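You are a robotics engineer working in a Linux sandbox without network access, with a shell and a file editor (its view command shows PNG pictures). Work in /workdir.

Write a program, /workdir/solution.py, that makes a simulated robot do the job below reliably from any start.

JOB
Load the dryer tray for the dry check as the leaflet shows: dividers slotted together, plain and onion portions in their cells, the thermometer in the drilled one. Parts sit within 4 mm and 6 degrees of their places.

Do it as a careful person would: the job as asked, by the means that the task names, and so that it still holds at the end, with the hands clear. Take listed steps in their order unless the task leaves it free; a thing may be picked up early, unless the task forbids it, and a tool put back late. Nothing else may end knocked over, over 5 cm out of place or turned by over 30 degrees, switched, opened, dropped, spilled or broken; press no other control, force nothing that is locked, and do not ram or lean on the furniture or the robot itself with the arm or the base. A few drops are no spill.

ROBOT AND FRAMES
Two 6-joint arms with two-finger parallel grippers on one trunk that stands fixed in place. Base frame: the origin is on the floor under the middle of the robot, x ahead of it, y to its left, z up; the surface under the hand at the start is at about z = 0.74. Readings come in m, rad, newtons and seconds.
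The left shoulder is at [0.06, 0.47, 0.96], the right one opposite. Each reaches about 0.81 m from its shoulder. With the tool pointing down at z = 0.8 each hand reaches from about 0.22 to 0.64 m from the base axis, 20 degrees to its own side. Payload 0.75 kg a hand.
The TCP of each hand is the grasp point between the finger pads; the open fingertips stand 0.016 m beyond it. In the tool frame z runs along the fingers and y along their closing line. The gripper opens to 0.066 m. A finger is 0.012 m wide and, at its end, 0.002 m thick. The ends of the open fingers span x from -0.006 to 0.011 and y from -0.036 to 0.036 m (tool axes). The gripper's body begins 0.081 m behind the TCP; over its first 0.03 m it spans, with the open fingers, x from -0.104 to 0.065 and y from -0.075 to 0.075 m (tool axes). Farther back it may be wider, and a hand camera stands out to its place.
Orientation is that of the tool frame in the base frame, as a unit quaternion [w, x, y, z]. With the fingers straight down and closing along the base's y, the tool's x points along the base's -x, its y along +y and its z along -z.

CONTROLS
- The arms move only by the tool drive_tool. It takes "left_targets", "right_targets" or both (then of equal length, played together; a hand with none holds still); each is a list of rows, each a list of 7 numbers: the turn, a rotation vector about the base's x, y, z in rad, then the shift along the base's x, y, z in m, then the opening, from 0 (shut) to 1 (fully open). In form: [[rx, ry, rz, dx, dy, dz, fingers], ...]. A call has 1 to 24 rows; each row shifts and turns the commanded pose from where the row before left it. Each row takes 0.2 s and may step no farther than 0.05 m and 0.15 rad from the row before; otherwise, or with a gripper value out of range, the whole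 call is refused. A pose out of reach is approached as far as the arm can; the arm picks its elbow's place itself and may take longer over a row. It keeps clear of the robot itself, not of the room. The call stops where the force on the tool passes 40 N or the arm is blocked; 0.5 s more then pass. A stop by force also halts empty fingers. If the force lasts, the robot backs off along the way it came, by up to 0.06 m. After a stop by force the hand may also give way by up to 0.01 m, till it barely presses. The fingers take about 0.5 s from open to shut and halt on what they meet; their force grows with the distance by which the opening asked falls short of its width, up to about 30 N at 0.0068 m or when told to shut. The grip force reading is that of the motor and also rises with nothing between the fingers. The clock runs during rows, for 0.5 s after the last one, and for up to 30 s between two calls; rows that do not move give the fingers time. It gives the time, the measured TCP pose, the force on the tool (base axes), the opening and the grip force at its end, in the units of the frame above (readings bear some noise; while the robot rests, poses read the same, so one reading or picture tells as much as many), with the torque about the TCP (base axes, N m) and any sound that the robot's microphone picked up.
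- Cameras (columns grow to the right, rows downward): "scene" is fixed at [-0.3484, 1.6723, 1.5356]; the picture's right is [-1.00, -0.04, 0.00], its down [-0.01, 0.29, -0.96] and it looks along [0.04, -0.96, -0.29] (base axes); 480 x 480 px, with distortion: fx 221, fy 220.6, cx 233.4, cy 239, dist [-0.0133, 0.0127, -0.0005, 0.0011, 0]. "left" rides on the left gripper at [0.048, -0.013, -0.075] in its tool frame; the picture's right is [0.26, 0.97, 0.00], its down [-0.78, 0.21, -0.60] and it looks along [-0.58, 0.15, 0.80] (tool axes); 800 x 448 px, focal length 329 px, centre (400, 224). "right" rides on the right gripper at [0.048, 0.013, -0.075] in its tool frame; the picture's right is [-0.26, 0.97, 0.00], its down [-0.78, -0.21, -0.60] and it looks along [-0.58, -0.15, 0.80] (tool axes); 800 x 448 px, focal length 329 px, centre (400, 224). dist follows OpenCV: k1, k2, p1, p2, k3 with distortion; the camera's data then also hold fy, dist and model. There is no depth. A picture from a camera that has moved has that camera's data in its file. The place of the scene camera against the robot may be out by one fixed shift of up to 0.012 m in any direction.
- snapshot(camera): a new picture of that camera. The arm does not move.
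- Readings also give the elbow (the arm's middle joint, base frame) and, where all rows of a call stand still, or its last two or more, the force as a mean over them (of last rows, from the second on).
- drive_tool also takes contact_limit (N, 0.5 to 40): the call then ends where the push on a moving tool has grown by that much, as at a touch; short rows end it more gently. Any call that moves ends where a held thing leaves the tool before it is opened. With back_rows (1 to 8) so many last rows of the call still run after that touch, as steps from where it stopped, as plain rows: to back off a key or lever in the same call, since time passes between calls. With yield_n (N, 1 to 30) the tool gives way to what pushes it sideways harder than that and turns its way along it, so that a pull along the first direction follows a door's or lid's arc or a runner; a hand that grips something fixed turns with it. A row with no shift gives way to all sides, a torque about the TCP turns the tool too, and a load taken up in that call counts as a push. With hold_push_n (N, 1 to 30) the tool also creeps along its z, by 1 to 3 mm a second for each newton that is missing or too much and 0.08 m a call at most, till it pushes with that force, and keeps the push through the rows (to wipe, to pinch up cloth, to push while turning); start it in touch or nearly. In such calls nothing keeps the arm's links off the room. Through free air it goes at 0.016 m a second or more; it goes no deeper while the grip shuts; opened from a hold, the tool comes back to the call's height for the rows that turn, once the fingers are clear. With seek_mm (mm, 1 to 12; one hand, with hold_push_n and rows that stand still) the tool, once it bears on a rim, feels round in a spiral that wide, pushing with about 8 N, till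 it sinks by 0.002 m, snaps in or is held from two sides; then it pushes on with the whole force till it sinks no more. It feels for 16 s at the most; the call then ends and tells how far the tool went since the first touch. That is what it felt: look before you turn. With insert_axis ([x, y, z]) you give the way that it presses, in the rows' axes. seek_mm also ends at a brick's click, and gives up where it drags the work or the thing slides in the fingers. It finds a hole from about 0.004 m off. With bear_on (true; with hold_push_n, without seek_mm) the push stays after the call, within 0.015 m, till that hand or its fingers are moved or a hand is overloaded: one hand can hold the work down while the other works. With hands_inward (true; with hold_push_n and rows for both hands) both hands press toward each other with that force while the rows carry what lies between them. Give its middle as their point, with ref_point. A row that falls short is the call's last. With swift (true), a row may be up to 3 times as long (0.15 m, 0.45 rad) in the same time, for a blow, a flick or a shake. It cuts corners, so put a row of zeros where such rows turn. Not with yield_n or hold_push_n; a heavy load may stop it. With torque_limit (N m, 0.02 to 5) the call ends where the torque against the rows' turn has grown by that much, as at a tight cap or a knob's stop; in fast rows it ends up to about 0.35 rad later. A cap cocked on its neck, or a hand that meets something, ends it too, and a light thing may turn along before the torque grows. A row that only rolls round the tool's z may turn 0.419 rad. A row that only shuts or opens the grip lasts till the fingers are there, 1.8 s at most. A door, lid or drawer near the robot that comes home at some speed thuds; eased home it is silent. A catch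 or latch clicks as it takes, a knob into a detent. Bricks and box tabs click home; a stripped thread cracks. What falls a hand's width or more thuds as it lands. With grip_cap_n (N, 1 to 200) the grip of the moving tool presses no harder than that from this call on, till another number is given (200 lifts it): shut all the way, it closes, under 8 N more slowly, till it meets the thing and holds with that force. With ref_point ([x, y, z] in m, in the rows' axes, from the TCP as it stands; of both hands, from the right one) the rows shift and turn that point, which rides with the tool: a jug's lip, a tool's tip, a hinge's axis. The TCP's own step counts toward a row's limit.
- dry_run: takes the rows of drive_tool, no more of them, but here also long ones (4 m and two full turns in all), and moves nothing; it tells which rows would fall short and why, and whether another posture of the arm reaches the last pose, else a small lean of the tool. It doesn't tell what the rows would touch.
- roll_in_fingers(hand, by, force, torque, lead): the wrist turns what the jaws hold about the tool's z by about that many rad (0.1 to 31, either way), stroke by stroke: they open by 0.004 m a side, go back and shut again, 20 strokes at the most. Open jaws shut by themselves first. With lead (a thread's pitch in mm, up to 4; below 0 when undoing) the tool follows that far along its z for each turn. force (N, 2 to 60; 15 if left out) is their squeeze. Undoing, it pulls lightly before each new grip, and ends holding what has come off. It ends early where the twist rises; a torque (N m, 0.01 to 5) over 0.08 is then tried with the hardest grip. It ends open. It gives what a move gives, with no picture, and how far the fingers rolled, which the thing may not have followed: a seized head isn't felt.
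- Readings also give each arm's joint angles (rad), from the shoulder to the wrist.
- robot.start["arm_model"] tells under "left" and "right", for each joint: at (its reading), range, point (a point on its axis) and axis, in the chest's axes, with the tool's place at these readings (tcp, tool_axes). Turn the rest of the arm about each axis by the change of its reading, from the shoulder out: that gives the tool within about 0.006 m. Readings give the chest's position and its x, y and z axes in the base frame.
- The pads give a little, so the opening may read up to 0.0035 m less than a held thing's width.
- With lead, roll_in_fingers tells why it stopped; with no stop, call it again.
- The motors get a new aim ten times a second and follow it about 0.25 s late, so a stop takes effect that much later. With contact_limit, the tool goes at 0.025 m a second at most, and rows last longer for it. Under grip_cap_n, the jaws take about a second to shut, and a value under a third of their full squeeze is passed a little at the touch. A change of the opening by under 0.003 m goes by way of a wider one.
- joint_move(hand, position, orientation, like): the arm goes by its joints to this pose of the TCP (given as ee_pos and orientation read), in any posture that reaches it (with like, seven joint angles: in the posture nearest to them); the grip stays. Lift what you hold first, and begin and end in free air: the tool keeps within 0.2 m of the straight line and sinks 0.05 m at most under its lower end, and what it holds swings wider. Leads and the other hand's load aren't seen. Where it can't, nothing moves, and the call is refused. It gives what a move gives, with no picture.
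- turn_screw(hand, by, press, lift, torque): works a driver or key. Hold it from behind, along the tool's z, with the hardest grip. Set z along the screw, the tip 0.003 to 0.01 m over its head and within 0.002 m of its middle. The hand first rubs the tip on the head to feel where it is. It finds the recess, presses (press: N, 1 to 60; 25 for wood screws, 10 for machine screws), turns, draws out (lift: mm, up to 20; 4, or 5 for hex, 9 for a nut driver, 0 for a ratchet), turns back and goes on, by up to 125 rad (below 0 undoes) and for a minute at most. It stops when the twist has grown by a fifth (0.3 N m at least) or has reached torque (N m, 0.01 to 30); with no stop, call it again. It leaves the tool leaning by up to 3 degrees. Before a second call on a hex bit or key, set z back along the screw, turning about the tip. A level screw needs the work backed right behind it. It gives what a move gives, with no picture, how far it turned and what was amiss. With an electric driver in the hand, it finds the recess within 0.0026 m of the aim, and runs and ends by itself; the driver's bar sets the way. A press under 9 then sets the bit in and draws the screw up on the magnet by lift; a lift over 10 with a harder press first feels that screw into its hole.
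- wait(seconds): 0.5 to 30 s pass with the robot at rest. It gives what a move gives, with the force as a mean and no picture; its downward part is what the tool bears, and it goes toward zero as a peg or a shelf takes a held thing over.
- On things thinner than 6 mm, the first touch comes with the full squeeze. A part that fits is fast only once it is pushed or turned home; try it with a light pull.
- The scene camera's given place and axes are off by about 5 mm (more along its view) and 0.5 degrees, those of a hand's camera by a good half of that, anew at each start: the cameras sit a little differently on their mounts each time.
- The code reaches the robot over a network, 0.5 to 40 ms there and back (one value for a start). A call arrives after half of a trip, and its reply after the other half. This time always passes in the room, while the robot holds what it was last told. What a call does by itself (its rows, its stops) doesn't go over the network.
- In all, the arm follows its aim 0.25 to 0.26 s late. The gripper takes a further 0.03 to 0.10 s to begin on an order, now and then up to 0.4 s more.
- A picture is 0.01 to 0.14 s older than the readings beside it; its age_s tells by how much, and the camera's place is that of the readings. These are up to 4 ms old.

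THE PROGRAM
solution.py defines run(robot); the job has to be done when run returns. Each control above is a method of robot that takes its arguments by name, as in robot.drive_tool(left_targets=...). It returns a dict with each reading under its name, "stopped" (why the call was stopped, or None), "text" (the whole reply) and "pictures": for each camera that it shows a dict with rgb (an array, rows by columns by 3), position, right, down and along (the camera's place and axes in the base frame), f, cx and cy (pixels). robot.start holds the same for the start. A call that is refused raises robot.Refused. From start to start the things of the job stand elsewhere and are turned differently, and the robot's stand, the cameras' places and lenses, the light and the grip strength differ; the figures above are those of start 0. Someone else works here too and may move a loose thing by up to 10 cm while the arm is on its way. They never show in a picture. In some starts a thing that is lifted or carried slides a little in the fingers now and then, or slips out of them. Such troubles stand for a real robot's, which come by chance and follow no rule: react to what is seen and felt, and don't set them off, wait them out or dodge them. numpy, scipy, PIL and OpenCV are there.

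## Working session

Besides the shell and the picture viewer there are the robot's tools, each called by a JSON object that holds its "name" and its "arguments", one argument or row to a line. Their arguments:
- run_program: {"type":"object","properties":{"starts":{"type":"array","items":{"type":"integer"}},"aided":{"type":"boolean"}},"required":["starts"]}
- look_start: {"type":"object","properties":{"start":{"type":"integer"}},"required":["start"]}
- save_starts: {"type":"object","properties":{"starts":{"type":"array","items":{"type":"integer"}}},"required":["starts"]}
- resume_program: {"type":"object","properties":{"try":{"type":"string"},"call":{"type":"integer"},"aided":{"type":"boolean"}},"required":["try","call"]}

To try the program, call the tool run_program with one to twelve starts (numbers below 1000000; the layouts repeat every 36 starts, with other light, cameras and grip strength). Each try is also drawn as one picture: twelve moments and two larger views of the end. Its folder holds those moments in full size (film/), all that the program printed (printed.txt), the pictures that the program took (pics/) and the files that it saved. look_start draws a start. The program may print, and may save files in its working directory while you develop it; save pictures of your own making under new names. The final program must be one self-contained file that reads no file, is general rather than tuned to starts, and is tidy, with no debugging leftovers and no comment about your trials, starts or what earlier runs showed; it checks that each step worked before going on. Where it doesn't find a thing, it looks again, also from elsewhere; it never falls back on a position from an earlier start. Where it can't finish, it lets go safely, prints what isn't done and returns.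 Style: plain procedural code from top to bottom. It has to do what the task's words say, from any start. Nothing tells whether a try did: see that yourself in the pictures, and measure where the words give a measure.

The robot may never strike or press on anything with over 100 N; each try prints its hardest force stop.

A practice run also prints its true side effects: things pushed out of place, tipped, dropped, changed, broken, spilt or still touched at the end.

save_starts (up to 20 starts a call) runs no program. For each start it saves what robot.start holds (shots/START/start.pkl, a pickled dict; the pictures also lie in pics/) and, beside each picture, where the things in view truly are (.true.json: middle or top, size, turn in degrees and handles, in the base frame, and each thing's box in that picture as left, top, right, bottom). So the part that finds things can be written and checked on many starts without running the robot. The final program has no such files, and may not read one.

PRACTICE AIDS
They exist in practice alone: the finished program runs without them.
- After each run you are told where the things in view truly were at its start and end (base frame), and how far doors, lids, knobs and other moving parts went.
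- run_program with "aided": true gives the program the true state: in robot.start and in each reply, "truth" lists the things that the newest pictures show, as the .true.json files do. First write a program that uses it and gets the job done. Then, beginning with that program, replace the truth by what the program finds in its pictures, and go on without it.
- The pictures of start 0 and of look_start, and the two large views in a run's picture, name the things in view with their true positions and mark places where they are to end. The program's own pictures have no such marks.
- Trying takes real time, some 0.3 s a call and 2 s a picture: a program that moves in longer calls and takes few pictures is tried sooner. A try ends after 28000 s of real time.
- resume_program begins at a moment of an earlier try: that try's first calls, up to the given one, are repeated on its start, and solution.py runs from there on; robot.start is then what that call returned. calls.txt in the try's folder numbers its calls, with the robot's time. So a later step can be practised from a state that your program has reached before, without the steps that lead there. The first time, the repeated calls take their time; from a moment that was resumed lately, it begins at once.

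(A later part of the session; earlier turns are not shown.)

```bash
cd /workdir && cat src/g_look.py src/h_handle.py
```

```text
# ------------------------------------------------------------------ keeping track of things

SURVEY = [(0.30, 0.33, 0.98, 0, -5), (0.36, 0.54, 0.98, 0, -5), (0.55, 0.54, 0.96, 0, 0), (0.54, 0.33, 0.96, 0, 0),
          (0.52, 0.40, 0.93, -100, -10), (0.45, 0.24, 0.87, -85, 20), (0.37, 0.15, 0.85, -15, 25),
          (0.47, 0.16, 0.92, 0, -10), (0.40, 0.14, 0.88, 85, -15), (0.42, 0.30, 0.94, 50, 10)]
SLID = np.array([0.003, 0.003, 1e-4, 1e-4, 1e-4, 0.008])
KNOWN = np.array([0.0003, 0.0003, 1e-4, 1e-4, 1e-4, 0.001])
RELEASED = np.array([0.001, 0.001, 1e-4, 1e-4, 1e-4, 0.02])
STILL = np.array([0.003, 0.003, 1e-4, 1e-4, 1e-4, 0.04])
PLACED = np.array([0.005, 0.005, 0.003, 0.05, 0.05, 0.06])
FALLEN = np.array([0.02, 0.02, 0.012, 0.25, 0.25, 0.2])
HELD = np.array([0.004, 0.0006, 0.003, 0.012, 0.06, 0.012])


def parking(arm):
    return flat(0.3, 0.52 * arm.side, 0.95, 0) @ about(1, np.pi)


def park_others(w, busy, arch=0.04):
    """Take the hands that are not busy to their own sides, one after the other."""
    for hand, arm in w.arms.items():
        if hand not in busy and np.linalg.norm(miss_of(w, {hand: parking(arm)})) > 0.05:
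            travel(w, {hand: parking(arm)}, arch)


def go_to(w, goals):
    """Take empty, open hands to these poses, once any other hand is out of the way."""
    for arm in w.arms.values():
        arm.fingers = 1.0
    park_others(w, goals)
    travel(w, goals)


def survey(w, again):
    """Pictures of the whole table from both hands; each time again from somewhat other places."""
    views, chance = [], np.random.default_rng(again)
    for spot in SURVEY:
        x, y, z, yaw, lean = spot + min(again, 1) * chance.uniform((-0.04, 0, 0, -20, -6), (0, 0.04, 0.03, 20, 6))
        travel(w, {hand: flat(x, y * arm.side, z, np.radians(yaw) * arm.side) @ about(1, np.pi - np.radians(lean))
                   for hand, arm in w.arms.items()}, 0.04 * (not views))
        views += [look(w, hand, SURVEYING) for hand in HANDS]
    return views


def look_around(w, target, tilt=0.5, distance=0.22):
    """Three pictures of a spot from different sides, by the hand on its side."""
    arm = w.arms["left" if target[1] > 0 else "right"]
    views, outward = [], np.arctan2(*(target - arm.base[:3, 3])[1::-1])
    for swing in (-1.1, 0, 1.1):
        _, tool = viewpoint(w, arm, target, outward + swing, tilt, distance)
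        if tool is not None:
            go_to(w, {arm.name: tool})
            views.append(look(w, arm.name))
    return views


def sort_portion(thing, views):
    """Tell onion from plain by its yellower brown and its pale flakes, and the drilled one by its dark middle."""
    middle = place_of(thing.pose, (0, 0, 0.011))
    top = np.stack(np.meshgrid(np.arange(-36, 37), np.arange(-20, 21), [11]), axis=-1).reshape(-1, 3) / 1000
    for view in best_views(views, middle, 1):
        pixels = pixels_of(view.arm, camera_in(view), place_of(thing.pose, top))[0].reshape(41, 73, 2)
        free = sample(clear_of_fingers(view), pixels) > 250
        red, green, blue = np.moveaxis((sample(view.rgb, pixels) + 4) * view.arm.gains, 2, 0)
        if free.mean() > 0.5 and free[15:26, 31:42].all() and sight_quality(view, middle) > thing.sighting:
            flakes = np.percentile(np.log(green / cv2.medianBlur(np.uint8(np.clip(green, 1, 255)), 13))[free], 97)
            yellow = np.median(np.log(green**2 / red / blue)[free])
            hole = cv2.blur(green, (5, 5))[17:24, 33:40].min() / np.median(green[8:33, 24:49])
            thing.sort = "drilled" if hole < 0.5 else "onion" if flakes + 2 * yellow > 0.34 else "plain"
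            thing.sighting = sight_quality(view, middle)
            thing.features = flakes + 2 * yellow, hole  # dev


def refit(w, views, thing, doubt, doubts=(0.008, 0.005, 0.003, 0.0015, 0.001)):
    """Update a thing from the pictures; the tray and its contents count as one piece.

    That piece is trusted to stay under a portion. Dividers shove it about, the cross ones the long one on its own.
    """
    contents = [other for other in w.things if other.in_tray and other is not thing and other.name in COUNTS]
    if thing.name == "thermometer":
        match_again(w, views, thing, doubt)
    elif thing is w.tray:
        fit(w, views, [(thing, doubt)], contents, doubts)
    elif not over_tray(w, *where(w, thing)[:2, 3]):
        fit(w, views, [(thing, doubt)], doubts=doubts)
    else:
        fit(w, views, [(thing, doubt), (w.tray, KNOWN if thing.name == "portion" else SLID)], contents, doubts,
            unseen=w.tray if thing.name == "cross" and contents else None)
        matched = [(other.seen - 0.25) * other.shown for other in contents or [w.tray]]
        if sum(matched) < -10:
            w.subject = w.tray
            raise Trouble("the tray is not where it was")


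def locate(w, views, thing):
    """Update a thing that lies flat or, if that matches the pictures clearly better, aslant on others."""
    thing.in_tray = False
    expected = thing.pose
    refit(w, views, thing, PLACED if len(views) < 3 else FALLEN, (0.012, 0.008, 0.005, 0.003, 0.0015, 0.001))
    aslant, matched = thing.pose, thing.seen
    note(w, "aslant", thing, step_between(expected, thing.pose), matched)
    thing.pose = resting(w, thing.name, *expected[:2, 3], yaw_of(expected))
    refit(w, views, thing, LYING)
    note(w, "level", thing, step_between(expected, thing.pose), thing.seen)
    rise = place_of(aslant, CORNERS * thing.kind.size)[:, 2].max() - thing.pose[2, 3] - thing.kind.size[2] / 2
    if matched > thing.seen + 0.1 and rise > 0.003:
        thing.pose, thing.seen = aslant, matched
    thing.in_tray = over_tray(w, *thing.pose[:2, 3])


def find_thermometer(w, spots):
    """Look closely at these spots till one shows the thermometer lying there. Returns it, if found."""
    for spot in spots:
        views = look_around(w, spot, 0.6, 0.17)
        if len(views) > 1:
            on_tray = over_tray(w, *spot[:2])
            masks = [clear_of_fingers(view) if on_tray else clear_of_known(w, view) for view in views]
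            score, share, pose = match_lying(w, views, masks, spot, 0.018)
            note(w, "spot", views, spot, pose)
            if score > (0.27 if on_tray else 0.18):
                w.things.append(new_thing("thermometer", pose))
                return w.things[-1]
    return None


def seek_thermometer(w):
    """Find the thermometer anew: where it was last, then round there, then all over the table."""
    last, thing = the(w, "thermometer"), None
    if last:
        forget(w, last)
        spot = np.r_[last.pose[:2, 3], BOARD_TOP + 0.008]
        thing = find_thermometer(w, [spot]) or find_thermometer(w, odd_spots(w, look_around(w, spot, distance=0.26), 2))
    if thing is None:
        w.surveys += 1
        thing = find_thermometer(w, odd_spots(w, survey(w, w.surveys), 4))
    if thing is None:
        raise Trouble("cannot find the thermometer")
    return thing


def missing(w):
    counts = {name: count - sum(thing.name == name for thing in w.things) for name, count in COUNTS.items()}
    return {name: count for name, count in counts.items() if count > 0}


def forget(w, thing):
    w.things = [other for other in w.things if other is not thing]


def borne_out(thing):
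    return thing.seen > 0.45 and thing.ends_seen > 0.45


def take_stock(w, views):
    """Update all that the pictures show well: forget what they belie, and find what is missing."""
    known = [thing for thing in w.things if thing.name in COUNTS]
    well_shown = [max(sight_quality(view, thing.pose[:3, 3]) for view in views) > 4 for thing in known]
    fit(w, views, [(w.tray, SLID)] + [(thing, STILL) for thing, well in zip(known, well_shown) if well],
        [thing for thing, well in zip(known, well_shown) if not well], (0.006, 0.004, 0.0025, 0.0015, 0.001))
    for thing in [thing for thing, well in zip(known, well_shown) if well and thing.shown > 60 and not borne_out(thing)]:
        confirm(w, views, thing)
    for name, count in missing(w).items():
        for thing in find_all(w, views, name, count + 4):
            if name in missing(w):
                w.things.append(thing)
                confirm(w, views, thing)
    for thing in w.things:
        if thing.name == "portion" and not thing.handled:
            sort_portion(thing, views)


def confirm(w, views, thing):
    """Find a thing near where it is thought to be, or forget it."""
    locate(w, views, thing)
    note(w, "found", thing)
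    thing.inspected = False
    if not borne_out(thing) or thing.shown < 90:
        forget(w, thing)


def find_again(w, lost=None):
    """Look for what is missing: first round where a lost thing was, then all over the table."""
    if lost:
        views = look_around(w, np.r_[lost.pose[:2, 3], BOARD_TOP], distance=0.26)
        confirm(w, views, lost)
        take_stock(w, views)
    for _ in range(2):
        if missing(w):
            w.surveys += 1
            take_stock(w, survey(w, w.surveys))
    if missing(w):
        raise Trouble("cannot find every " + " and ".join(missing(w)))


# ------------------------------------------------------------------ picking and placing

ROUGHLY, AFLOAT = 0.006, 0.0025
WIDTHS = {"portion": (0.05, 0.0615), "cross": (0.0008, 0.006), "long": (0.0008, 0.006), "tray": (0.002, 0.012),
          "stem": (0.0006, 0.005), "dial": (0.026, 0.032)}
ENTRIES = {"long": ENTRY, "cross": 0.013, "portion": ENTRY, "thermometer": 0.021}
TRIES = ((0, 0), (0, 0.0022), (0, -0.0022), (0.002, 0), (-0.002, 0))


def holds(w, plan):
    low, high = WIDTHS[plan.part]
    return all(low <= w.arms[hand].width <= high for hand in plan.grips)


def check_grip(w, plan):
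    if not holds(w, plan):
        raise Trouble(f"the {plan.thing.name} is not in the fingers")


def squared(grip, planned):
    """A tool's pose in a thing's frame, once the fingers have centred the thing and turned it square."""
    closing = planned[:3, 1]
    return nudged(grip, np.r_[closing * (closing @ (planned - grip)[:3, 3]), np.cross(grip[:3, 1], closing)])


def tools_for(plan, pose):
    """The poses of the hands that put the thing at this pose."""
    return {hand: pose @ grip for hand, grip in plan.grips.items()}


def take_hold(w, plan):
    """Look at the thing from close by, then close the fingers on it."""
    thing, hands = plan.thing, list(plan.grips)
    go_to(w, {hand: drawn_back(tool, HOVER) for hand, tool in tools_for(plan, thing.pose).items()})
    line(w, {hand: drawn_back(tool, CLOSE) for hand, tool in tools_for(plan, thing.pose).items()}, 0.012, rest=2)
    views, expected, sort = [look(w, hand) for hand in hands], thing.pose, thing.sort
    refit(w, views, thing, KNOWN if thing.in_tray and thing.inspected else SLID if len(hands) > 1 else STILL)
    note(w, "before", thing, step_between(expected, thing.pose))
    if thing.seen < (0.15 if thing.name == "thermometer" else 0.35) or thing.ends_seen < 0.3:
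        raise Trouble(f"the {thing.name} is not where it was")
    if thing.name == "portion" and not thing.handled:
        sort_portion(thing, views)
        if thing.sort != sort:
            raise Trouble(f"the portion is {thing.sort}, not {sort}")
    for hand in hands:
        w.arms[hand].fingers = OPENINGS[plan.part] / FULL_OPENING
    goals = tools_for(plan, thing.pose)
    settle(w, raised(goals, ENTRY), 0.0012)
    line(w, goals, 0.008, touching=True)
    note(w, "down", thing, miss_of(w, goals))
    if 0.003 < np.linalg.norm(miss_of(w, goals)) < 0.009:
        for hand in hands:
            w.arms[hand].play = np.clip(w.arms[hand].play, -1, 1)
        line(w, goals, 0.008, touching=True)
        note(w, "down again", thing, miss_of(w, goals))
    if np.linalg.norm(miss_of(w, goals)) > 0.006:
        raise Trouble(f"the fingers are held up on their way to the {thing.name}")
    set_fingers(w, hands, 0)
    note(w, "shut", thing, miss_of(w, goals))
    thing.handled, thing.inspected, thing.tolerance, w.finished = thing.handled + 1, False, ROUGHLY, False
    check_grip(w, plan)
    plan.grips = {hand: squared(inverse(thing.pose) @ tool_pose(w.arms[hand]), grip) for hand, grip in plan.grips.items()}


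def let_go(w, plan):
    """Open the fingers and draw them back. Returns pictures of the thing from there."""
    thing, hands = plan.thing, list(plan.grips)
    thing.pose, thing.hand = where(w, thing), None
    set_fingers(w, hands, OPENINGS[plan.part])
    tools = {hand: tool_pose(w.arms[hand]) for hand in hands}
    line(w, raised(tools, ENTRY + 0.004), 0.013, rest=0)
    for hand in hands:
        w.arms[hand].fingers = 1.0
    line(w, {hand: drawn_back(tool, HOVER) for hand, tool in tools.items()}, 0.02, rest=3)
    return [look(w, hand) for hand in hands]


def watchers_for(w, hand, target):
    """Bring the other hand's camera to where it sees the target from its own side. Returns that hand, if any."""
    other = w.arms[HANDS[hand == "left"]]
    _, tool = viewpoint(w, other, target, -other.side * np.pi / 2, 1.0, 0.22,
                        hand_boxes(tool_pose(w.arms[hand]), w.arms[hand].width))
    if tool is None:
        return []
    travel(w, {other.name: tool})
    return [other.name]


def see_held(w, plan, watchers, base=None):
    """Find how the thing sits in the fingers, as against what it is going onto; it may have slid or swung in them."""
    check_grip(w, plan)
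    thing, held, doubt = plan.thing, plan.thing.pose, HELD
    views = [look(w, hand) for hand in plan.grips] + [look(w, hand, WATCHING) for hand in watchers]
    if base and base.sort == "drilled":
        views, doubt = [view for view in views if centre_on_hole(view, base)], HELD * (1, 3, 1, 1, 1, 1)
        note(w, "hole", [(view.arm.name, mm(view.slack[:2])) for view in views])
        if not views:
            raise Trouble("the hole is not where it was")
    if thing.name in TWO_HANDED:
        refit(w, views, thing, KNOWN)
        note(w, "held", thing, step_between(held, thing.pose))
        return
    for along, swing in itertools.product((0, -0.012, 0.012), (0, -0.2, 0.2)):
        thing.pose = shift(along, 0, PINCH) @ about(1, swing) @ shift(z=-PINCH) @ held
        refit(w, views, thing, doubt)
        note(w, "held", thing, step_between(held, thing.pose))
        if thing.seen > (0.2 if thing.name == "thermometer" else 0.55) and thing.ends_seen > 0.5:
            plan.grips = {thing.hand: inverse(thing.pose)}
            return
    thing.pose = held
    raise Trouble(f"the {thing.name} sits badly in the fingers")


def set_down(w, plan, base, place):
    """Lower the held thing to a place in the base thing's frame, or just beside, till it sits.
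    Returns any hand that watches."""
    thing, watchers = plan.thing, []
    line(w, tools_for(plan, lifted(base.pose @ place)), 0.025, rest=0)
    line(w, tools_for(plan, shift(z=0.03) @ base.pose @ place), 0.012, rest=2)
    if base.sort in ("long", "drilled"):
        watchers = watchers_for(w, thing.hand, where(w, thing)[:3, 3] - (0, 0, 0.03 * (base.sort == "drilled")))
    for aside in TRIES:
        see_held(w, plan, watchers, base)
        goals = tools_for(plan, shift(*aside) @ base.pose @ place)
        if thing.name == "cross":
            line(w, raised(goals, ENTRY), 0.008)
        settle(w, raised(goals, ENTRIES[thing.name]))
        note(w, "entry", thing, miss_of(w, raised(goals, ENTRIES[thing.name])))
        line(w, goals, 0.006, touching=True)
        miss = miss_of(w, goals)
        note(w, "lower", thing, miss)
        if miss[2] > -0.005:
            goals = tools_for(plan, base.pose @ place)
            if thing.name != "thermometer" and np.abs(miss_of(w, goals)[:2]).max() > 0.0012:
                settle(w, raised(goals, AFLOAT - min(miss[2], 0)), 0.0011)
                note(w, "lower again", thing, miss_of(w, goals))
            return watchers
        line(w, raised(goals, 0.032), 0.012, rest=2)
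    raise Trouble(f"the {thing.name} does not go down into its place")


def back_off(w, hand):
    """Open a hand in the air and draw it back along its fingers."""
    set_fingers(w, [hand], w.arms[hand].width + 0.016)
    line(w, {hand: tool_pose(w.arms[hand]) @ shift(z=-0.03)}, 0.012, rest=0)
    w.arms[hand].fingers = 1.0
    line(w, {hand: tool_pose(w.arms[hand]) @ shift(0.014, 0, -0.04)}, 0.02, rest=3)


def hand_over(w, plan, onward):
    """Pass the thermometer from the left hand, which holds its stem, to the right hand, which takes its dial."""
    thing, left, right = plan.thing, w.arms["left"], w.arms["right"]
    offer, take = plan_meeting(w, plan.grips["left"], onward.grips["right"])
    grip = plan.grips["left"] @ inverse(offer) @ take
    line(w, {"left": lifted(tool_pose(left), MEETING_HEIGHT)}, 0.025, rest=0)
    travel(w, {"left": offer}, arch=0)
    travel(w, {"right": where(w, thing) @ grip @ shift(0.014, 0, -HOVER)}, arch=0.02)
    try:
        see_held(w, plan, ["right"])
        goal = where(w, thing) @ grip
        right.fingers = OPENINGS["dial"] / FULL_OPENING
        line(w, {"right": goal @ shift(z=-0.025)}, 0.012)
        settle(w, {"right": goal}, 0.0013, axes=3)
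        note(w, "meet", thing, miss_of(w, {"right": goal}))
        set_fingers(w, ["right"], 0)
        note(w, "shut", thing, miss_of(w, {"right": goal}))
        check_grip(w, onward)
    except Trouble:
        back_off(w, "right")
        raise
    taken = onward.grips["right"] @ inverse(grip) @ squared(inverse(where(w, thing)) @ tool_pose(right), grip)
    thing.pose, thing.hand = inverse(taken), "right"
    plan.part, plan.grips, plan.end = "dial", {"right": taken}, onward.end
    back_off(w, "left")
    see_held(w, plan, ["left"])
    park_others(w, ["right"], arch=0)
    travel(w, {"right": lifted(plan.end @ taken, MEETING_HEIGHT)}, arch=0)


def put_back(w, plan, origin):
    """Return a held thing to where it lay. A thermometer that has changed hands is set down before the tray."""
    held = where(w, plan.thing)
    line(w, tools_for(plan, lifted(held, max(held[2, 3], CARRY_HEIGHT))), 0.016)
    if plan.thing.name == "thermometer":
        if plan.end[2, 2] - origin[2, 2] > 0.3:
            origin = frame(plan.end[:3, :3], (w.tray.pose[0, 3] - 0.18, -0.05, BOARD_TOP + STEM_END + 0.002))
        travel(w, tools_for(plan, lifted(origin, MEETING_HEIGHT)), arch=0)
    for pose in (lifted(origin), origin):
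        line(w, tools_for(plan, pose), 0.016, touching=True)


def carry(w, plan, base, onward=None):
    """Pick a thing up and set it down at the end of the plan, or of an onward plan for the other hand.
    That end rides with the base thing."""
    thing, hand = plan.thing, next(iter(plan.grips))
    place = inverse(base.pose) @ (onward or plan).end
    take_hold(w, plan)
    origin = thing.pose
    thing.pose, thing.hand, thing.in_tray = inverse(plan.grips[hand]), hand, False
    try:
        line(w, tools_for(plan, lifted(origin)), 0.016, rest=0)
        check_grip(w, plan)
        if onward:
            hand_over(w, plan, onward)
        watchers = set_down(w, plan, base, place)
    except Trouble:
        park_others(w, plan.grips, arch=0)
        if holds(w, plan):
            put_back(w, plan, origin)
        raise
    views = let_go(w, plan) + [look(w, hand, WATCHING) for hand in watchers]
    park_others(w, plan.grips)
    if thing.name == "portion":
        thing.pose = resting(w, thing.name, *thing.pose[:2, 3], yaw_of(thing.pose))
        refit(w, views, thing, RELEASED, (0.004, 0.002, 0.001))
    if thing.name in ("long", "cross") or thing.name == "portion" and not borne_out(thing):
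        locate(w, views, thing)
    thing.in_tray = over_tray(w, *thing.pose[:2, 3])
    note(w, "placed", thing, step_between(base.pose @ place, thing.pose))
    if thing.name != "thermometer" and thing.seen < 0.4:
        raise Trouble(f"the {thing.name} is not where it was put")


def slide(w, plan):
    """Shift the tray on the board, or a thing by a little in the tray, by as much as the plan says."""
    thing, change = plan.thing, inverse(plan.thing.pose) @ plan.end
    take_hold(w, plan)
    end = thing.pose @ change
    goals = raised(tools_for(plan, end), AFLOAT * (thing is not w.tray))
    settle(w, goals, touching=thing is w.tray)
    note(w, "slid", thing, miss_of(w, goals))
    move_to(w, thing, shift(*-miss_of(w, goals)[:2]) @ end)
    refit(w, let_go(w, plan), thing, LYING if thing is w.tray else KNOWN, (0.012, 0.008, 0.004, 0.002, 0.001))
    note(w, "slid to", thing, step_between(end, thing.pose))
    if thing.seen < 0.3:
        raise Trouble(f"the {thing.name} is not where it was put")


def withdraw(w):
    """Let go of everything and raise the hands."""
    for thing in w.things:
        thing.pose, thing.hand = where(w, thing), None
    for hand, arm in w.arms.items():
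        tool = tool_pose(arm)
        if arm.fingers < 1 or tool[2, 3] < CARRY_HEIGHT:
            set_fingers(w, [hand], arm.width + 0.016)
            line(w, {hand: shift(z=max(CARRY_HEIGHT + 0.01 - tool[2, 3], 0.02)) @ tool}, 0.016)
            set_fingers(w, [hand], FULL_OPENING)
```

```bash
cd /workdir && cat src/k_job.py src/m_run.py src/z_dev.py src/t_job.py ks.py
```

```text
# ------------------------------------------------------------------ loading the tray

def cells(*spots):
    """Places for portions in the tray's frame, whose x runs to the robot's right and whose y away from it."""
    return [shift(column * PITCH, row * 0.0468, 0.0035) for column, row in spots]


STEPS = {"long": [shift(z=0.0005)],
         "cross": [flat(x, 0, 0.0005, np.pi / 2) for x in NOTCHES[[2, 1, 3, 0]]],
         "plain": cells((-1, 1), (-1, -1), (-2, 1), (-2, -1)),
         "onion": cells((0, 1), (0, -1), (1, 1), (1, -1), (2, 1)),
         "drilled": cells((2, -1))}
AIMED, ALLOWED = {"long": 0.0016, "cross": 0.0026, "plain": 0.0026, "onion": 0.0026, "drilled": 0.002}, 0.0037
NEAREST_TRAY, EASY = 0.44, 3.0
SEATED, LET_SINK = 0.030, 0.004


def lies_at(thing, pose, tolerance=None):
    """Whether a thing lies at a pose, either way round."""
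    local, tolerance = inverse(pose) @ thing.pose, tolerance or thing.tolerance
    angle = np.arccos(min(abs(local[0, 0]), 1))
    return (np.linalg.norm(local[:3, 3]) < tolerance and local[2, 2] > 0.995
            and angle < tolerance / (0.15 if thing.name == "long" else 0.045))


def open_places(w, sort):
    """The places for a sort of thing that are not filled, and the things of that sort that are in none."""
    goals = [w.tray.pose @ place for place in STEPS[sort]]
    things = [thing for thing in w.things if thing.sort == sort]
    return ([goal for goal in goals if not any(lies_at(thing, goal) for thing in things)],
            [thing for thing in things if not any(lies_at(thing, goal) for goal in goals)])


def next_step(w):
    """The sort of thing in the leaflet's first step that is not done."""
    return next((sort for sort in STEPS if open_places(w, sort)[0]), None)


def free_way(w, direction):
    """How far the tray can slide toward the robot (-1) or away from it (1), and the thing that stops it."""
    stops, half = [(np.inf, None)], w.tray.kind.size / 2
    for thing in w.things[2:]:
        along, across, _ = place_of(inverse(w.tray.pose) @ thing.pose, CORNERS * thing.kind.size).T
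        if not thing.in_tray and max(along.min(), -along.max()) < half[0] + 0.006 and across.mean() * direction > 0:
            stops.append(((across * direction).min() - half[1] - 0.02, thing))
    return min(stops, key=lambda stop: stop[0])


def slide_tray(w, goal):
    w.subject = w.tray
    plan = plan_move(w, w.tray, w.tray.pose, goal)
    if plan is None:
        raise Trouble("the tray's rim is out of reach")
    slide(w, plan)


def free_spots(w, thing, near=None):
    """Level spots where a thing can be put: the nearest to a point first or, without one, beside the tray's way."""
    if thing.name == "long":
        return [w.tray.pose @ shift(0, y, 0.0005) for y in (-0.04, -0.06)]
    around = obstacles(surroundings(w) + boxes_of(other for other in w.things[1:] if other is not thing))
    body = np.array(list(itertools.product(np.linspace(-0.5, 0.5, 9), (-0.5, 0, 0.5), (-0.5, 0)))) * thing.kind.size
    spots, full_turn = [], 2 * np.pi if thing.name == "thermometer" else np.pi
    for x, y, yaw in itertools.product(np.arange(-0.15, 0.16, 0.025), np.arange(-0.545, 0.55, 0.025),
                                       np.arange(0, full_turn, np.pi / 4)):
        pose = resting(w, thing.name, *(w.board.pose[:2, 3] + (x, y)), yaw)
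        level = pose[2, 2] > 0.9999
        if thing.name == "thermometer":
            pose = pose @ frame(thing.pose[:3, :3], (0, 0, dial_height(np.arccos(thing.pose[2, 2])) - STEM_END))
        points = place_of(pose, body)
        aside = near is not None or np.abs(points[:, 1] - w.tray.pose[1, 3]).min() > 0.275
        if level and aside and clearance(around, points) > 0.015:
            spots.append(pose)
    return sorted(spots, key=lambda pose: np.linalg.norm(pose[:2, 3] - (thing.pose[:2, 3] if near is None else near)))


def move_on(w, thing, spots, leads_on=lambda spot: True):
    """Carry a thing to the first of these spots that it can be taken to and that leads on. Returns whether one does."""
    for limit, spot in itertools.product((EASY, 25), spots[:60]):
        plan = plan_move(w, thing, thing.pose, spot, limit)
        if plan and leads_on(spot):
            w.subject = thing
            carry(w, plan, w.tray if over_tray(w, *spot[:2, 3]) else w.board)
            return True
    return False


def put_aside(w, thing):
    if not move_on(w, thing, free_spots(w, thing)):
        raise Trouble(f"the {thing.name} is in the way")


def load(w, plan):
    """Take a thing to its place in the tray. A cross divider goes by the notch that the long one has there."""
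    thing = w.subject = plan.thing
    long = next(other for other in w.things if other.name == "long")
    if thing.in_tray and abs(thing.pose[2, 3] - plan.end[2, 3]) < 0.002 and lies_at(thing, plan.end, 0.015):
        start = inverse(w.tray.pose) @ thing.pose
        slide(w, plan)
        for other in w.things:
            if thing is long and other.name == "cross" and other.in_tray:
                other.pose, other.inspected = long.pose @ inverse(w.tray.pose @ start) @ other.pose, False
                other.tolerance = ROUGHLY
    elif thing.name == "cross":
        level = w.tray.pose @ about(2, np.pi * (long.pose[:3, 0] @ w.tray.pose[:3, 0] < 0)) @ STEPS["long"][0]
        plan.end = long.pose @ inverse(level) @ plan.end
        carry(w, plan, long)
    else:
        carry(w, plan, w.tray)


def inspect(w):
    """Measure all that lies in the tray. What was set down since the last time has to lie close to its place."""
    w.subject = None
    views = survey(w, 0)
    take_stock(w, views)
    for thing in w.things:
        if thing.sort in AIMED:
            thing.tolerance = ALLOWED if thing.inspected else min(AIMED[thing.sort] + 0.0003 * thing.handled, ALLOWED)
        thing.inspected = True
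    note(w, "inspect", views)


def advance(w, sort):
    """Bring one thing to its place or, failing that, do something that makes it possible."""
    goals, things = open_places(w, sort)
    if not things:
        raise Trouble(f"no {sort} one is left")
    strays = [thing for thing in things if thing.in_tray]
    goal = goals[0]
    if strays:
        things = strays[:1]
        goal = next((goal for goal in goals if lies_at(things[0], goal, 0.03)), goal)
    plans = [plan_move(w, thing, thing.pose, goal) for thing in things]
    plan = min(filter(None, plans), key=lambda plan: plan.cost - 10 * plan.thing.pose[0, 3], default=None)
    gap, blocker = free_way(w, -1)
    wanted = w.tray.pose[0, 3] - NEAREST_TRAY
    note(w, "plan", sort, plan, gap, wanted)
    if (plan is None or plan.cost > EASY) and min(gap, wanted) > 0.02:
        slide_tray(w, shift(-min(gap, wanted)) @ w.tray.pose)
    elif plan:
        load(w, plan)
    elif wanted > 0.02:
        put_aside(w, blocker)
    elif not any(move_on(w, thing, goals[1:] + free_spots(w, thing), lambda spot: plan_move(w, thing, spot, goal))
                 for thing in things):
        raise Trouble(f"no {sort} one can be brought to its place")


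def stand_thermometer(w):
    """Bring the thermometer a step nearer to standing in the drilled portion, or see that it does."""
    drilled, thing, w.subject = the(w, "drilled"), the(w, "thermometer"), None
    goal = shift(*place_of(drilled.pose, (0, 0, SEATED)))
    if thing and np.linalg.norm(thing.pose[:3, 3] - goal[:3, 3]) < 0.03:
        refit(w, look_around(w, goal[:3, 3], 1.0, 0.17), thing, PLACED)
        note(w, "found", thing, step_between(goal, thing.pose))
        if thing.seen > 0.28:
            w.finished = np.linalg.norm(thing.pose[:3, 3] - goal[:3, 3]) < 0.0065 and thing.pose[2, 2] > 0.98
            if w.finished:
                return
            upright = nudged(thing.pose, np.r_[goal[:3, 3] - thing.pose[:3, 3], np.cross(thing.pose[:3, 2], UP)])
            plan = plan_entry(w, thing, shift(z=LET_SINK) @ upright)
            drilled.inspected = False
            carry(w, plan, drilled)
            return
    thing = seek_thermometer(w)
    offer, entry = plan_offer(w, thing, thing.pose), plan_entry(w, thing, shift(z=LET_SINK) @ goal)
    note(w, "offer", offer and offer.cost, entry and entry.cost)
    if offer:
        drilled.inspected = False
        carry(w, offer, drilled, entry)
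    elif not move_on(w, thing, free_spots(w, thing, (w.tray.pose[0, 3] - 0.18, np.clip(thing.pose[1, 3], 0, 0.35))),
                     lambda spot: plan_offer(w, thing, spot)):
        raise Trouble("the thermometer is out of reach")


def recover(w):
    """After a trouble: let go, and find the thing again that was being handled."""
    withdraw(w)
    thing, w.subject, w.troubled, w.finished = w.subject, None, False, False
    if thing is None or thing.name == "thermometer":
        return
    if thing is w.tray:
        w.surveys += 1
        views = survey(w, w.surveys)
        move_to(w, w.tray, find_tray(w, views).pose)
        refit(w, views, w.tray, LYING, (0.015, 0.008, 0.004, 0.002, 0.001))
        take_stock(w, views)
    else:
        find_again(w, thing)


# ------------------------------------------------------------------ the job

MOST_STEPS, MOST_TROUBLES = 120, 16


def get_bearings(w):
    """Survey the table, calibrate the arms, and find the things."""
    views = survey(w, w.surveys)
    w.surveys += 1
    calibrate(w, views)
    take_stock(w, views)
    w.home = w.tray.pose
    find_thermometer(w, odd_spots(w, views, 3))


def tray_astray(w):
    """Whether the tray stands off the place where it was found; the more tries, the more is let pass."""
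    corners = CORNERS * w.tray.kind.size
    return np.abs(place_of(w.tray.pose, corners) - place_of(w.home, corners))[:, :2].max() > 0.001 * (1 + w.returns)


def return_tray(w):
    gap, blocker = free_way(w, 1)
    if blocker and gap + 0.015 < w.home[0, 3] - w.tray.pose[0, 3]:
        put_aside(w, blocker)
    else:
        w.returns += 1
        slide_tray(w, w.home)


def work(w):
    """Do the next thing that the job needs."""
    if w.troubled:
        return recover(w)
    if w.home is None:
        return get_bearings(w)
    if missing(w):
        return find_again(w)
    sort = next_step(w)
    unchecked = {thing.name for thing in w.things if thing.name in COUNTS and thing.in_tray and not thing.inspected}
    if unchecked and sort is None or unchecked - {"portion"} and sort not in COUNTS:
        return inspect(w)
    if sort:
        return advance(w, sort)
    if tray_astray(w):
        return return_tray(w)
    return stand_thermometer(w)


def left_undone(w):
    if w.home is None:
        return ["everything, as the tray was not found"]
    undone = [f"{len(open_places(w, sort)[0])} {sort} {'divider' if sort in COUNTS else 'portion'}(s) not in place"
              for sort in STEPS if open_places(w, sort)[0]]
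    return undone + ["the tray not back in its place"] * bool(tray_astray(w)) + ["the thermometer not seen standing in its hole"]


def run(robot):
    w = SimpleNamespace(robot=robot, arms={hand: new_arm(hand, robot.start) for hand in HANDS}, things=[], home=None,
                        subject=None, surveys=0, returns=0, troubled=False, finished=False)
    if RESUME:  # dev
        w = resume(robot, RESUME)  # dev
    troubles = 0
    for _ in range(MOST_STEPS):
        checkpoint(w)  # dev
        try:
            work(w)
        except (Trouble, robot.Refused) as trouble:
            print("Trouble:", trouble)
            note(w, "TROUBLE", str(trouble))
            w.troubled, troubles = True, troubles + 1
        if w.finished or troubles >= MOST_TROUBLES:
            break
    try:
        withdraw(w)
        park_others(w, [])
    except (Trouble, robot.Refused) as trouble:
        print("The hands are not parked:", trouble)
    print("The tray is loaded." if w.finished else "Not done: " + "; ".join(left_undone(w)) + ".")


# ---- dev harness
import pickle as _pickle, time as _time, traceback as _tb
class Spy:
    def __init__(s,robot):
        s._r=robot; s.start=robot.start; s.Refused=robot.Refused; s.log=[('start',{},robot.start)]; s.t0=_time.time(); s.truth=robot.start.get('truth'); s.n=0; s.marks=0; s.last=robot.start; s.out=open('notes.txt','w')
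    def __getattr__(s,name):
        f=getattr(s._r,name)
        def g(**kw):
            r=f(**kw); s.n+=1
            if 'left_ee_pos' in r: s.last=r
            if r.get('truth'): s.truth=r['truth']
            s.log.append((name,kw,{k:v for k,v in r.items() if k!='pictures'})); return r
        return g
    def save(s):
        _pickle.dump(s.log,open('log.pkl','wb')); print('calls',s.n,'pictures',sum(l[0]=='snapshot' for l in s.log),'real s',round(_time.time()-s.t0),'cpu',round(_time.process_time()))
np.set_printoptions(precision=1,suppress=True,linewidth=200)
def mm(step): return ' '.join('%.1f'%v for v in np.r_[step[:3]*1000,np.degrees(step[3:])])
_NAMES={'long':'long','cross':'cross','portion':'portion','tray':'dryer tray','thermometer':'button thermom'}
def true_of(w,thing):
    T=[x for x in (w.robot.truth or []) if _NAMES[thing.name] in x['name']]
    x=min(T,key=lambda x:np.linalg.norm(np.array(x['centre'])-where(w,thing)[:3,3]),default=None)
    return x if x and np.linalg.norm(np.array(x['centre'])-where(w,thing)[:3,3])<0.11 else None
def desc(p):
    if p is None: return 'none'
    return ' '.join('%s lean%d off%d yaw%d'%(h,round(np.degrees(np.arcsin(np.clip(-g[2,0],-1,1)))),place_of(g,(0,0,.01))[0]*1000,np.degrees(yaw_of(p.end@g@about(1,np.pi)))) for h,g in p.grips.items())+' cost %.1f from %s'%(p.cost,mm(p.thing.pose[:3,3]))
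def checkpoint(w):
    r,m=w.robot,getattr(w,'measured',None);w.robot=w.measured=None
    _pickle.dump(w,open('cp_%d.pkl'%r.n,'wb'));w.robot,w.measured=r,m
    print(r.n,'checkpoint',file=r.out,flush=True)
def resume(robot,path):
    w=_pickle.load(open(path,'rb'));w.robot=robot;robot.n=int(path.split('cp_')[1][:-4])
    for t in w.things: t.kind=KINDS[t.name]
    return w
def keep(w,tag,data):
    r,m=w.robot,getattr(w,'measured',None);w.robot=w.measured=None
    _pickle.dump((w,data),open('k_%d_%s.pkl'%(r.n,tag),'wb'));w.robot,w.measured=r,m
def mark_thermo(w,view,P,name):
    cam=camera_in(view);pts,_,vis=thermometer_outline(cam[:3,3],P[None,:3,3],P[None,:3,2]);px=pixels_of(view.arm,cam,pts[0][vis[0]])[0]
    im=np.ascontiguousarray(view.rgb[:,:,::-1])
    for p in np.clip(px,-999,1999): cv2.circle(im,tuple(np.round(p*16).astype(int)),14,(0,0,255),-1,cv2.LINE_AA,4)
    im=np.ascontiguousarray(im[::-1,::-1]);cv2.putText(im,name[1:7],(5,20),0,0.7,(255,255,255),2);cv2.imwrite(name,im)
def note(w,what,thing=None,v=None,*more):
    R=w.robot;t=''
    if R is None or not hasattr(R,'out'): return
    if what=='plan': print(R.n,'== plan',thing,desc(v),'gap %.3f wanted %.3f'%more,file=R.out,flush=True);return
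    if what=='inspect':
        keep(w,'inspect',(w.tray,[SimpleNamespace(**{**v.__dict__,'colours':None}) for v in thing],R.truth));print(R.n,'inspect tray-home',mm(step_between(w.home,w.tray.pose)),'%.2f'%w.tray.seen,file=R.out)
        tr=true_of(w,w.tray)
        for t in w.things:
            if t.in_tray and t.sort in STEPS:
                b=inverse(w.tray.pose)@t.pose;g=min(STEPS[t.sort],key=lambda g:np.linalg.norm(g[:3,3]-b[:3,3]));x=true_of(w,t);s=''
                if x and tr and np.linalg.norm(np.array(x['centre'])-t.pose[:3,3])<.02: s='true '+mm((inverse(flat(*tr['centre'],np.radians(tr['yaw'])))@flat(*x['centre'],0))[:3,3]-g[:3,3])
                print('  ',t.sort,mm(g[:2,3]),'off',mm(b[:3,3]-g[:3,3]),'y%.1f'%((np.degrees(yaw_of(b)-yaw_of(g))+90)%180-90),'%.2f/%.2f'%(t.seen,t.ends_seen),'ok' if lies_at(t,w.tray.pose@g) else 'BAD',s,file=R.out,flush=True)
        return
    if what=='spot':
        keep(w,'spot',(w.tray,[SimpleNamespace(**{**x.__dict__,'colours':None}) for x in thing],R.truth));tr=[x for x in R.truth or [] if 'button' in x['name']]
        print(R.n,'spot',mm(v),'->',mm(more[0][:3,3]),'tilt %.0f'%np.degrees(np.arccos(more[0][2,2])),' '.join('%.2f/%.2f'%r[:2] for r in w.results),*[(x['centre'],x['tilt']) for x in tr],file=R.out,flush=True)
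        for j,x in enumerate(thing): mark_thermo(w,x,more[0],f'm{R.n:04d}_{j}.jpg')
        return
    if getattr(thing,'name','')=='thermometer' and what=='placed': print(R.n,'placed thermo',mm(v),file=R.out,flush=True);return
    if getattr(thing,'name','')=='thermometer' and what in('before','held','placed','found'):
        vs=[f.view for f in w.measured];keep(w,what,(thing,[SimpleNamespace(**{**x.__dict__,'colours':None}) for x in vs],R.truth));P=where(w,thing)
        for j,x in enumerate(vs): mark_thermo(w,x,P,f'm{R.n:04d}_{j}.jpg')
        print(R.n,what,'thermo','' if v is None else mm(v),'seen %.2f'%thing.seen,'at',mm(P[:3,3]),'tilt %.1f'%np.degrees(np.arccos(P[2,2])),*[(x['centre'],x['tilt']) for x in R.truth or [] if 'button' in x['name']],file=R.out,flush=True);return
    if not hasattr(thing,'name'): print(R.n,what,thing if thing is not None else '',v if v is not None else '',*more,file=R.out,flush=True);return
    if what in('before','held','placed','slid to','found'):
        if what!='found' or len(w.measured)<60: keep(w,what.split()[0],(thing,[SimpleNamespace(**{**v.__dict__,'colours':None}) for v in {id(f.view):f.view for f in w.measured}.values()],R.truth))
        ims={}
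        for f in w.measured:
            im=ims.setdefault(id(f.view),np.ascontiguousarray(f.view.rgb[:,:,::-1]))
            for a,b,c in zip(f.pixels,f.normals*(f.gaps/f.scale)[:,None],f.clear): cv2.line(im,tuple(np.round(a*16).astype(int)),tuple(np.round((a+b*3*c)*16).astype(int)),(0,255,255) if c else (0,0,255),1,cv2.LINE_AA,4)
        for j,im in enumerate(list(ims.values())[:3]):
            im=np.ascontiguousarray(im[::-1,::-1]);cv2.putText(im,f'{R.n} {what} {thing.name}',(5,20),0,0.7,(255,255,255),2);cv2.imwrite(f'm{R.n:04d}_{j}.jpg',im)
        t='seen %.2f/%.2f n%d'%(thing.seen,thing.ends_seen,thing.shown)
        if thing.name=='portion' and what in('before','found'): t+=' %s %.2f %.2f q%.0f'%(thing.sort,*getattr(thing,'features',(0,0)),thing.sighting)
        x,tr=true_of(w,thing),true_of(w,w.tray)
        if x and tr:
            a=inverse(flat(*tr['centre'],np.radians(tr['yaw'])))@flat(*x['centre'],np.radians(x['yaw']));b=inverse(w.tray.pose)@where(w,thing)
            if thing is w.tray: a=flat(*tr['centre'],np.radians(tr['yaw']));b=thing.pose
            t+=" | true %.0f %.0f %.0f y%.0f t%s est-true %s y%.1f"%(*a[:3,3]*1000,np.degrees(yaw_of(a)),x['tilt'],mm(b[:3,3]-a[:3,3]),(np.degrees(yaw_of(b)-yaw_of(a))+90)%180-90)
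    if what in('shut',): t='w '+' '.join('%.1f'%(a.width*1000) for a in w.arms.values())
    print(R.n,what,thing.name,'' if v is None else mm(v),t,*['%.2f'%x for x in more],file=R.out,flush=True)
RESUME=None
_run=run
def run(robot):
    robot=Spy(robot)
    try: _run(robot)
    except Exception: _tb.print_exc()
    finally: robot.save()
# kinematic simulation of the job loop
from off import *
st=pickle.load(open('shots/0/start.pkl','rb'));STEPS={k:list(v) for k,v in S.STEPS.items()}
def build(s):
    T=truth(s);w=NS(robot=None,arms={h:S.new_arm(h,st) for h in S.HANDS},things=[],subject=None,surveys=0,returns=0,troubled=False,finished=False)
    tr=[x for x in T if 'tray' in x['name']][0]['centre']
    w.board=S.new_thing('board',S.flat(tr[0]-.076,tr[1],.744,-np.pi/2));w.tray=S.new_thing('tray',S.flat(tr[0],tr[1],.7585,-np.pi/2));w.things=[w.board,w.tray];w.home=w.tray.pose
    for x in T:
        for k in('long','cross','portion'):
            if k in x['name'] and not any(t.name==k and np.linalg.norm(t.pose[:2,3]-x['centre'][:2])<.02 for t in w.things) and S.missing(w).get(k):
                t=S.new_thing(k,S.resting(w,k,*x['centre'][:2],np.radians(x['yaw'])));w.things.append(t)
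                if k=='portion': t.sort=x['name'].split()[0]
    w.things.append(S.new_thing('stand',S.shift(tr[0]+.057,tr[1]+.36,.761)))
    for k in STEPS: S.STEPS[k]=STEPS[k][:sum(t.sort==k for t in w.things)]
    return w
out=[]
def tag(plan):
    h,g=next(iter(plan.grips.items()));return plan.thing.sort[0]+(h[0].upper() if len(plan.grips)==1 else '')+('%.0f'%plan.cost if plan.cost>2.5 else '')
def carry(w,plan,base,onward=None):
    t=plan.thing;t.pose=plan.end;t.in_tray=S.over_tray(w,*t.pose[:2,3])
    ok=any(S.lies_at(t,w.tray.pose@p) for p in S.STEPS.get(t.sort,[]))
    out.append(tag(plan)+('' if ok else '>(%.2f,%.2f)'%tuple(t.pose[:2,3])))
def slide(w,plan):
    out.append('[%s %+.0f]'%(tag(plan),1000*(plan.end[0,3]-plan.thing.pose[0,3])));S.move_to(w,plan.thing,plan.end)
def fin(w): w.finished=True
S.carry,S.slide,S.stand_thermometer=carry,slide,fin
if hasattr(S,'drag'): S.drag=slide
if __name__=='__main__':
  miss=S.missing
  for s in map(int,sys.argv[1:]) if sys.argv[1:] else range(36):
    S.missing=miss;w=build(s);out.clear();t0=time.time();S.missing=lambda w:{}
    try:
        for _ in range(40):
            S.work(w)
            if w.finished: break
        else: out.append('LOOP')
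    except S.Trouble as e:
        out.append('STUCK '+str(e)+' '+str([(t.pose[:2,3].round(3).tolist(),round(np.degrees(S.yaw_of(t.pose)))) for t in S.open_places(w,S.next_step(w))[1]] if S.next_step(w) else ''))
    print(s,w.home[:2,3],' '.join(out),'%.0fs'%(time.time()-t0),flush=True)
```

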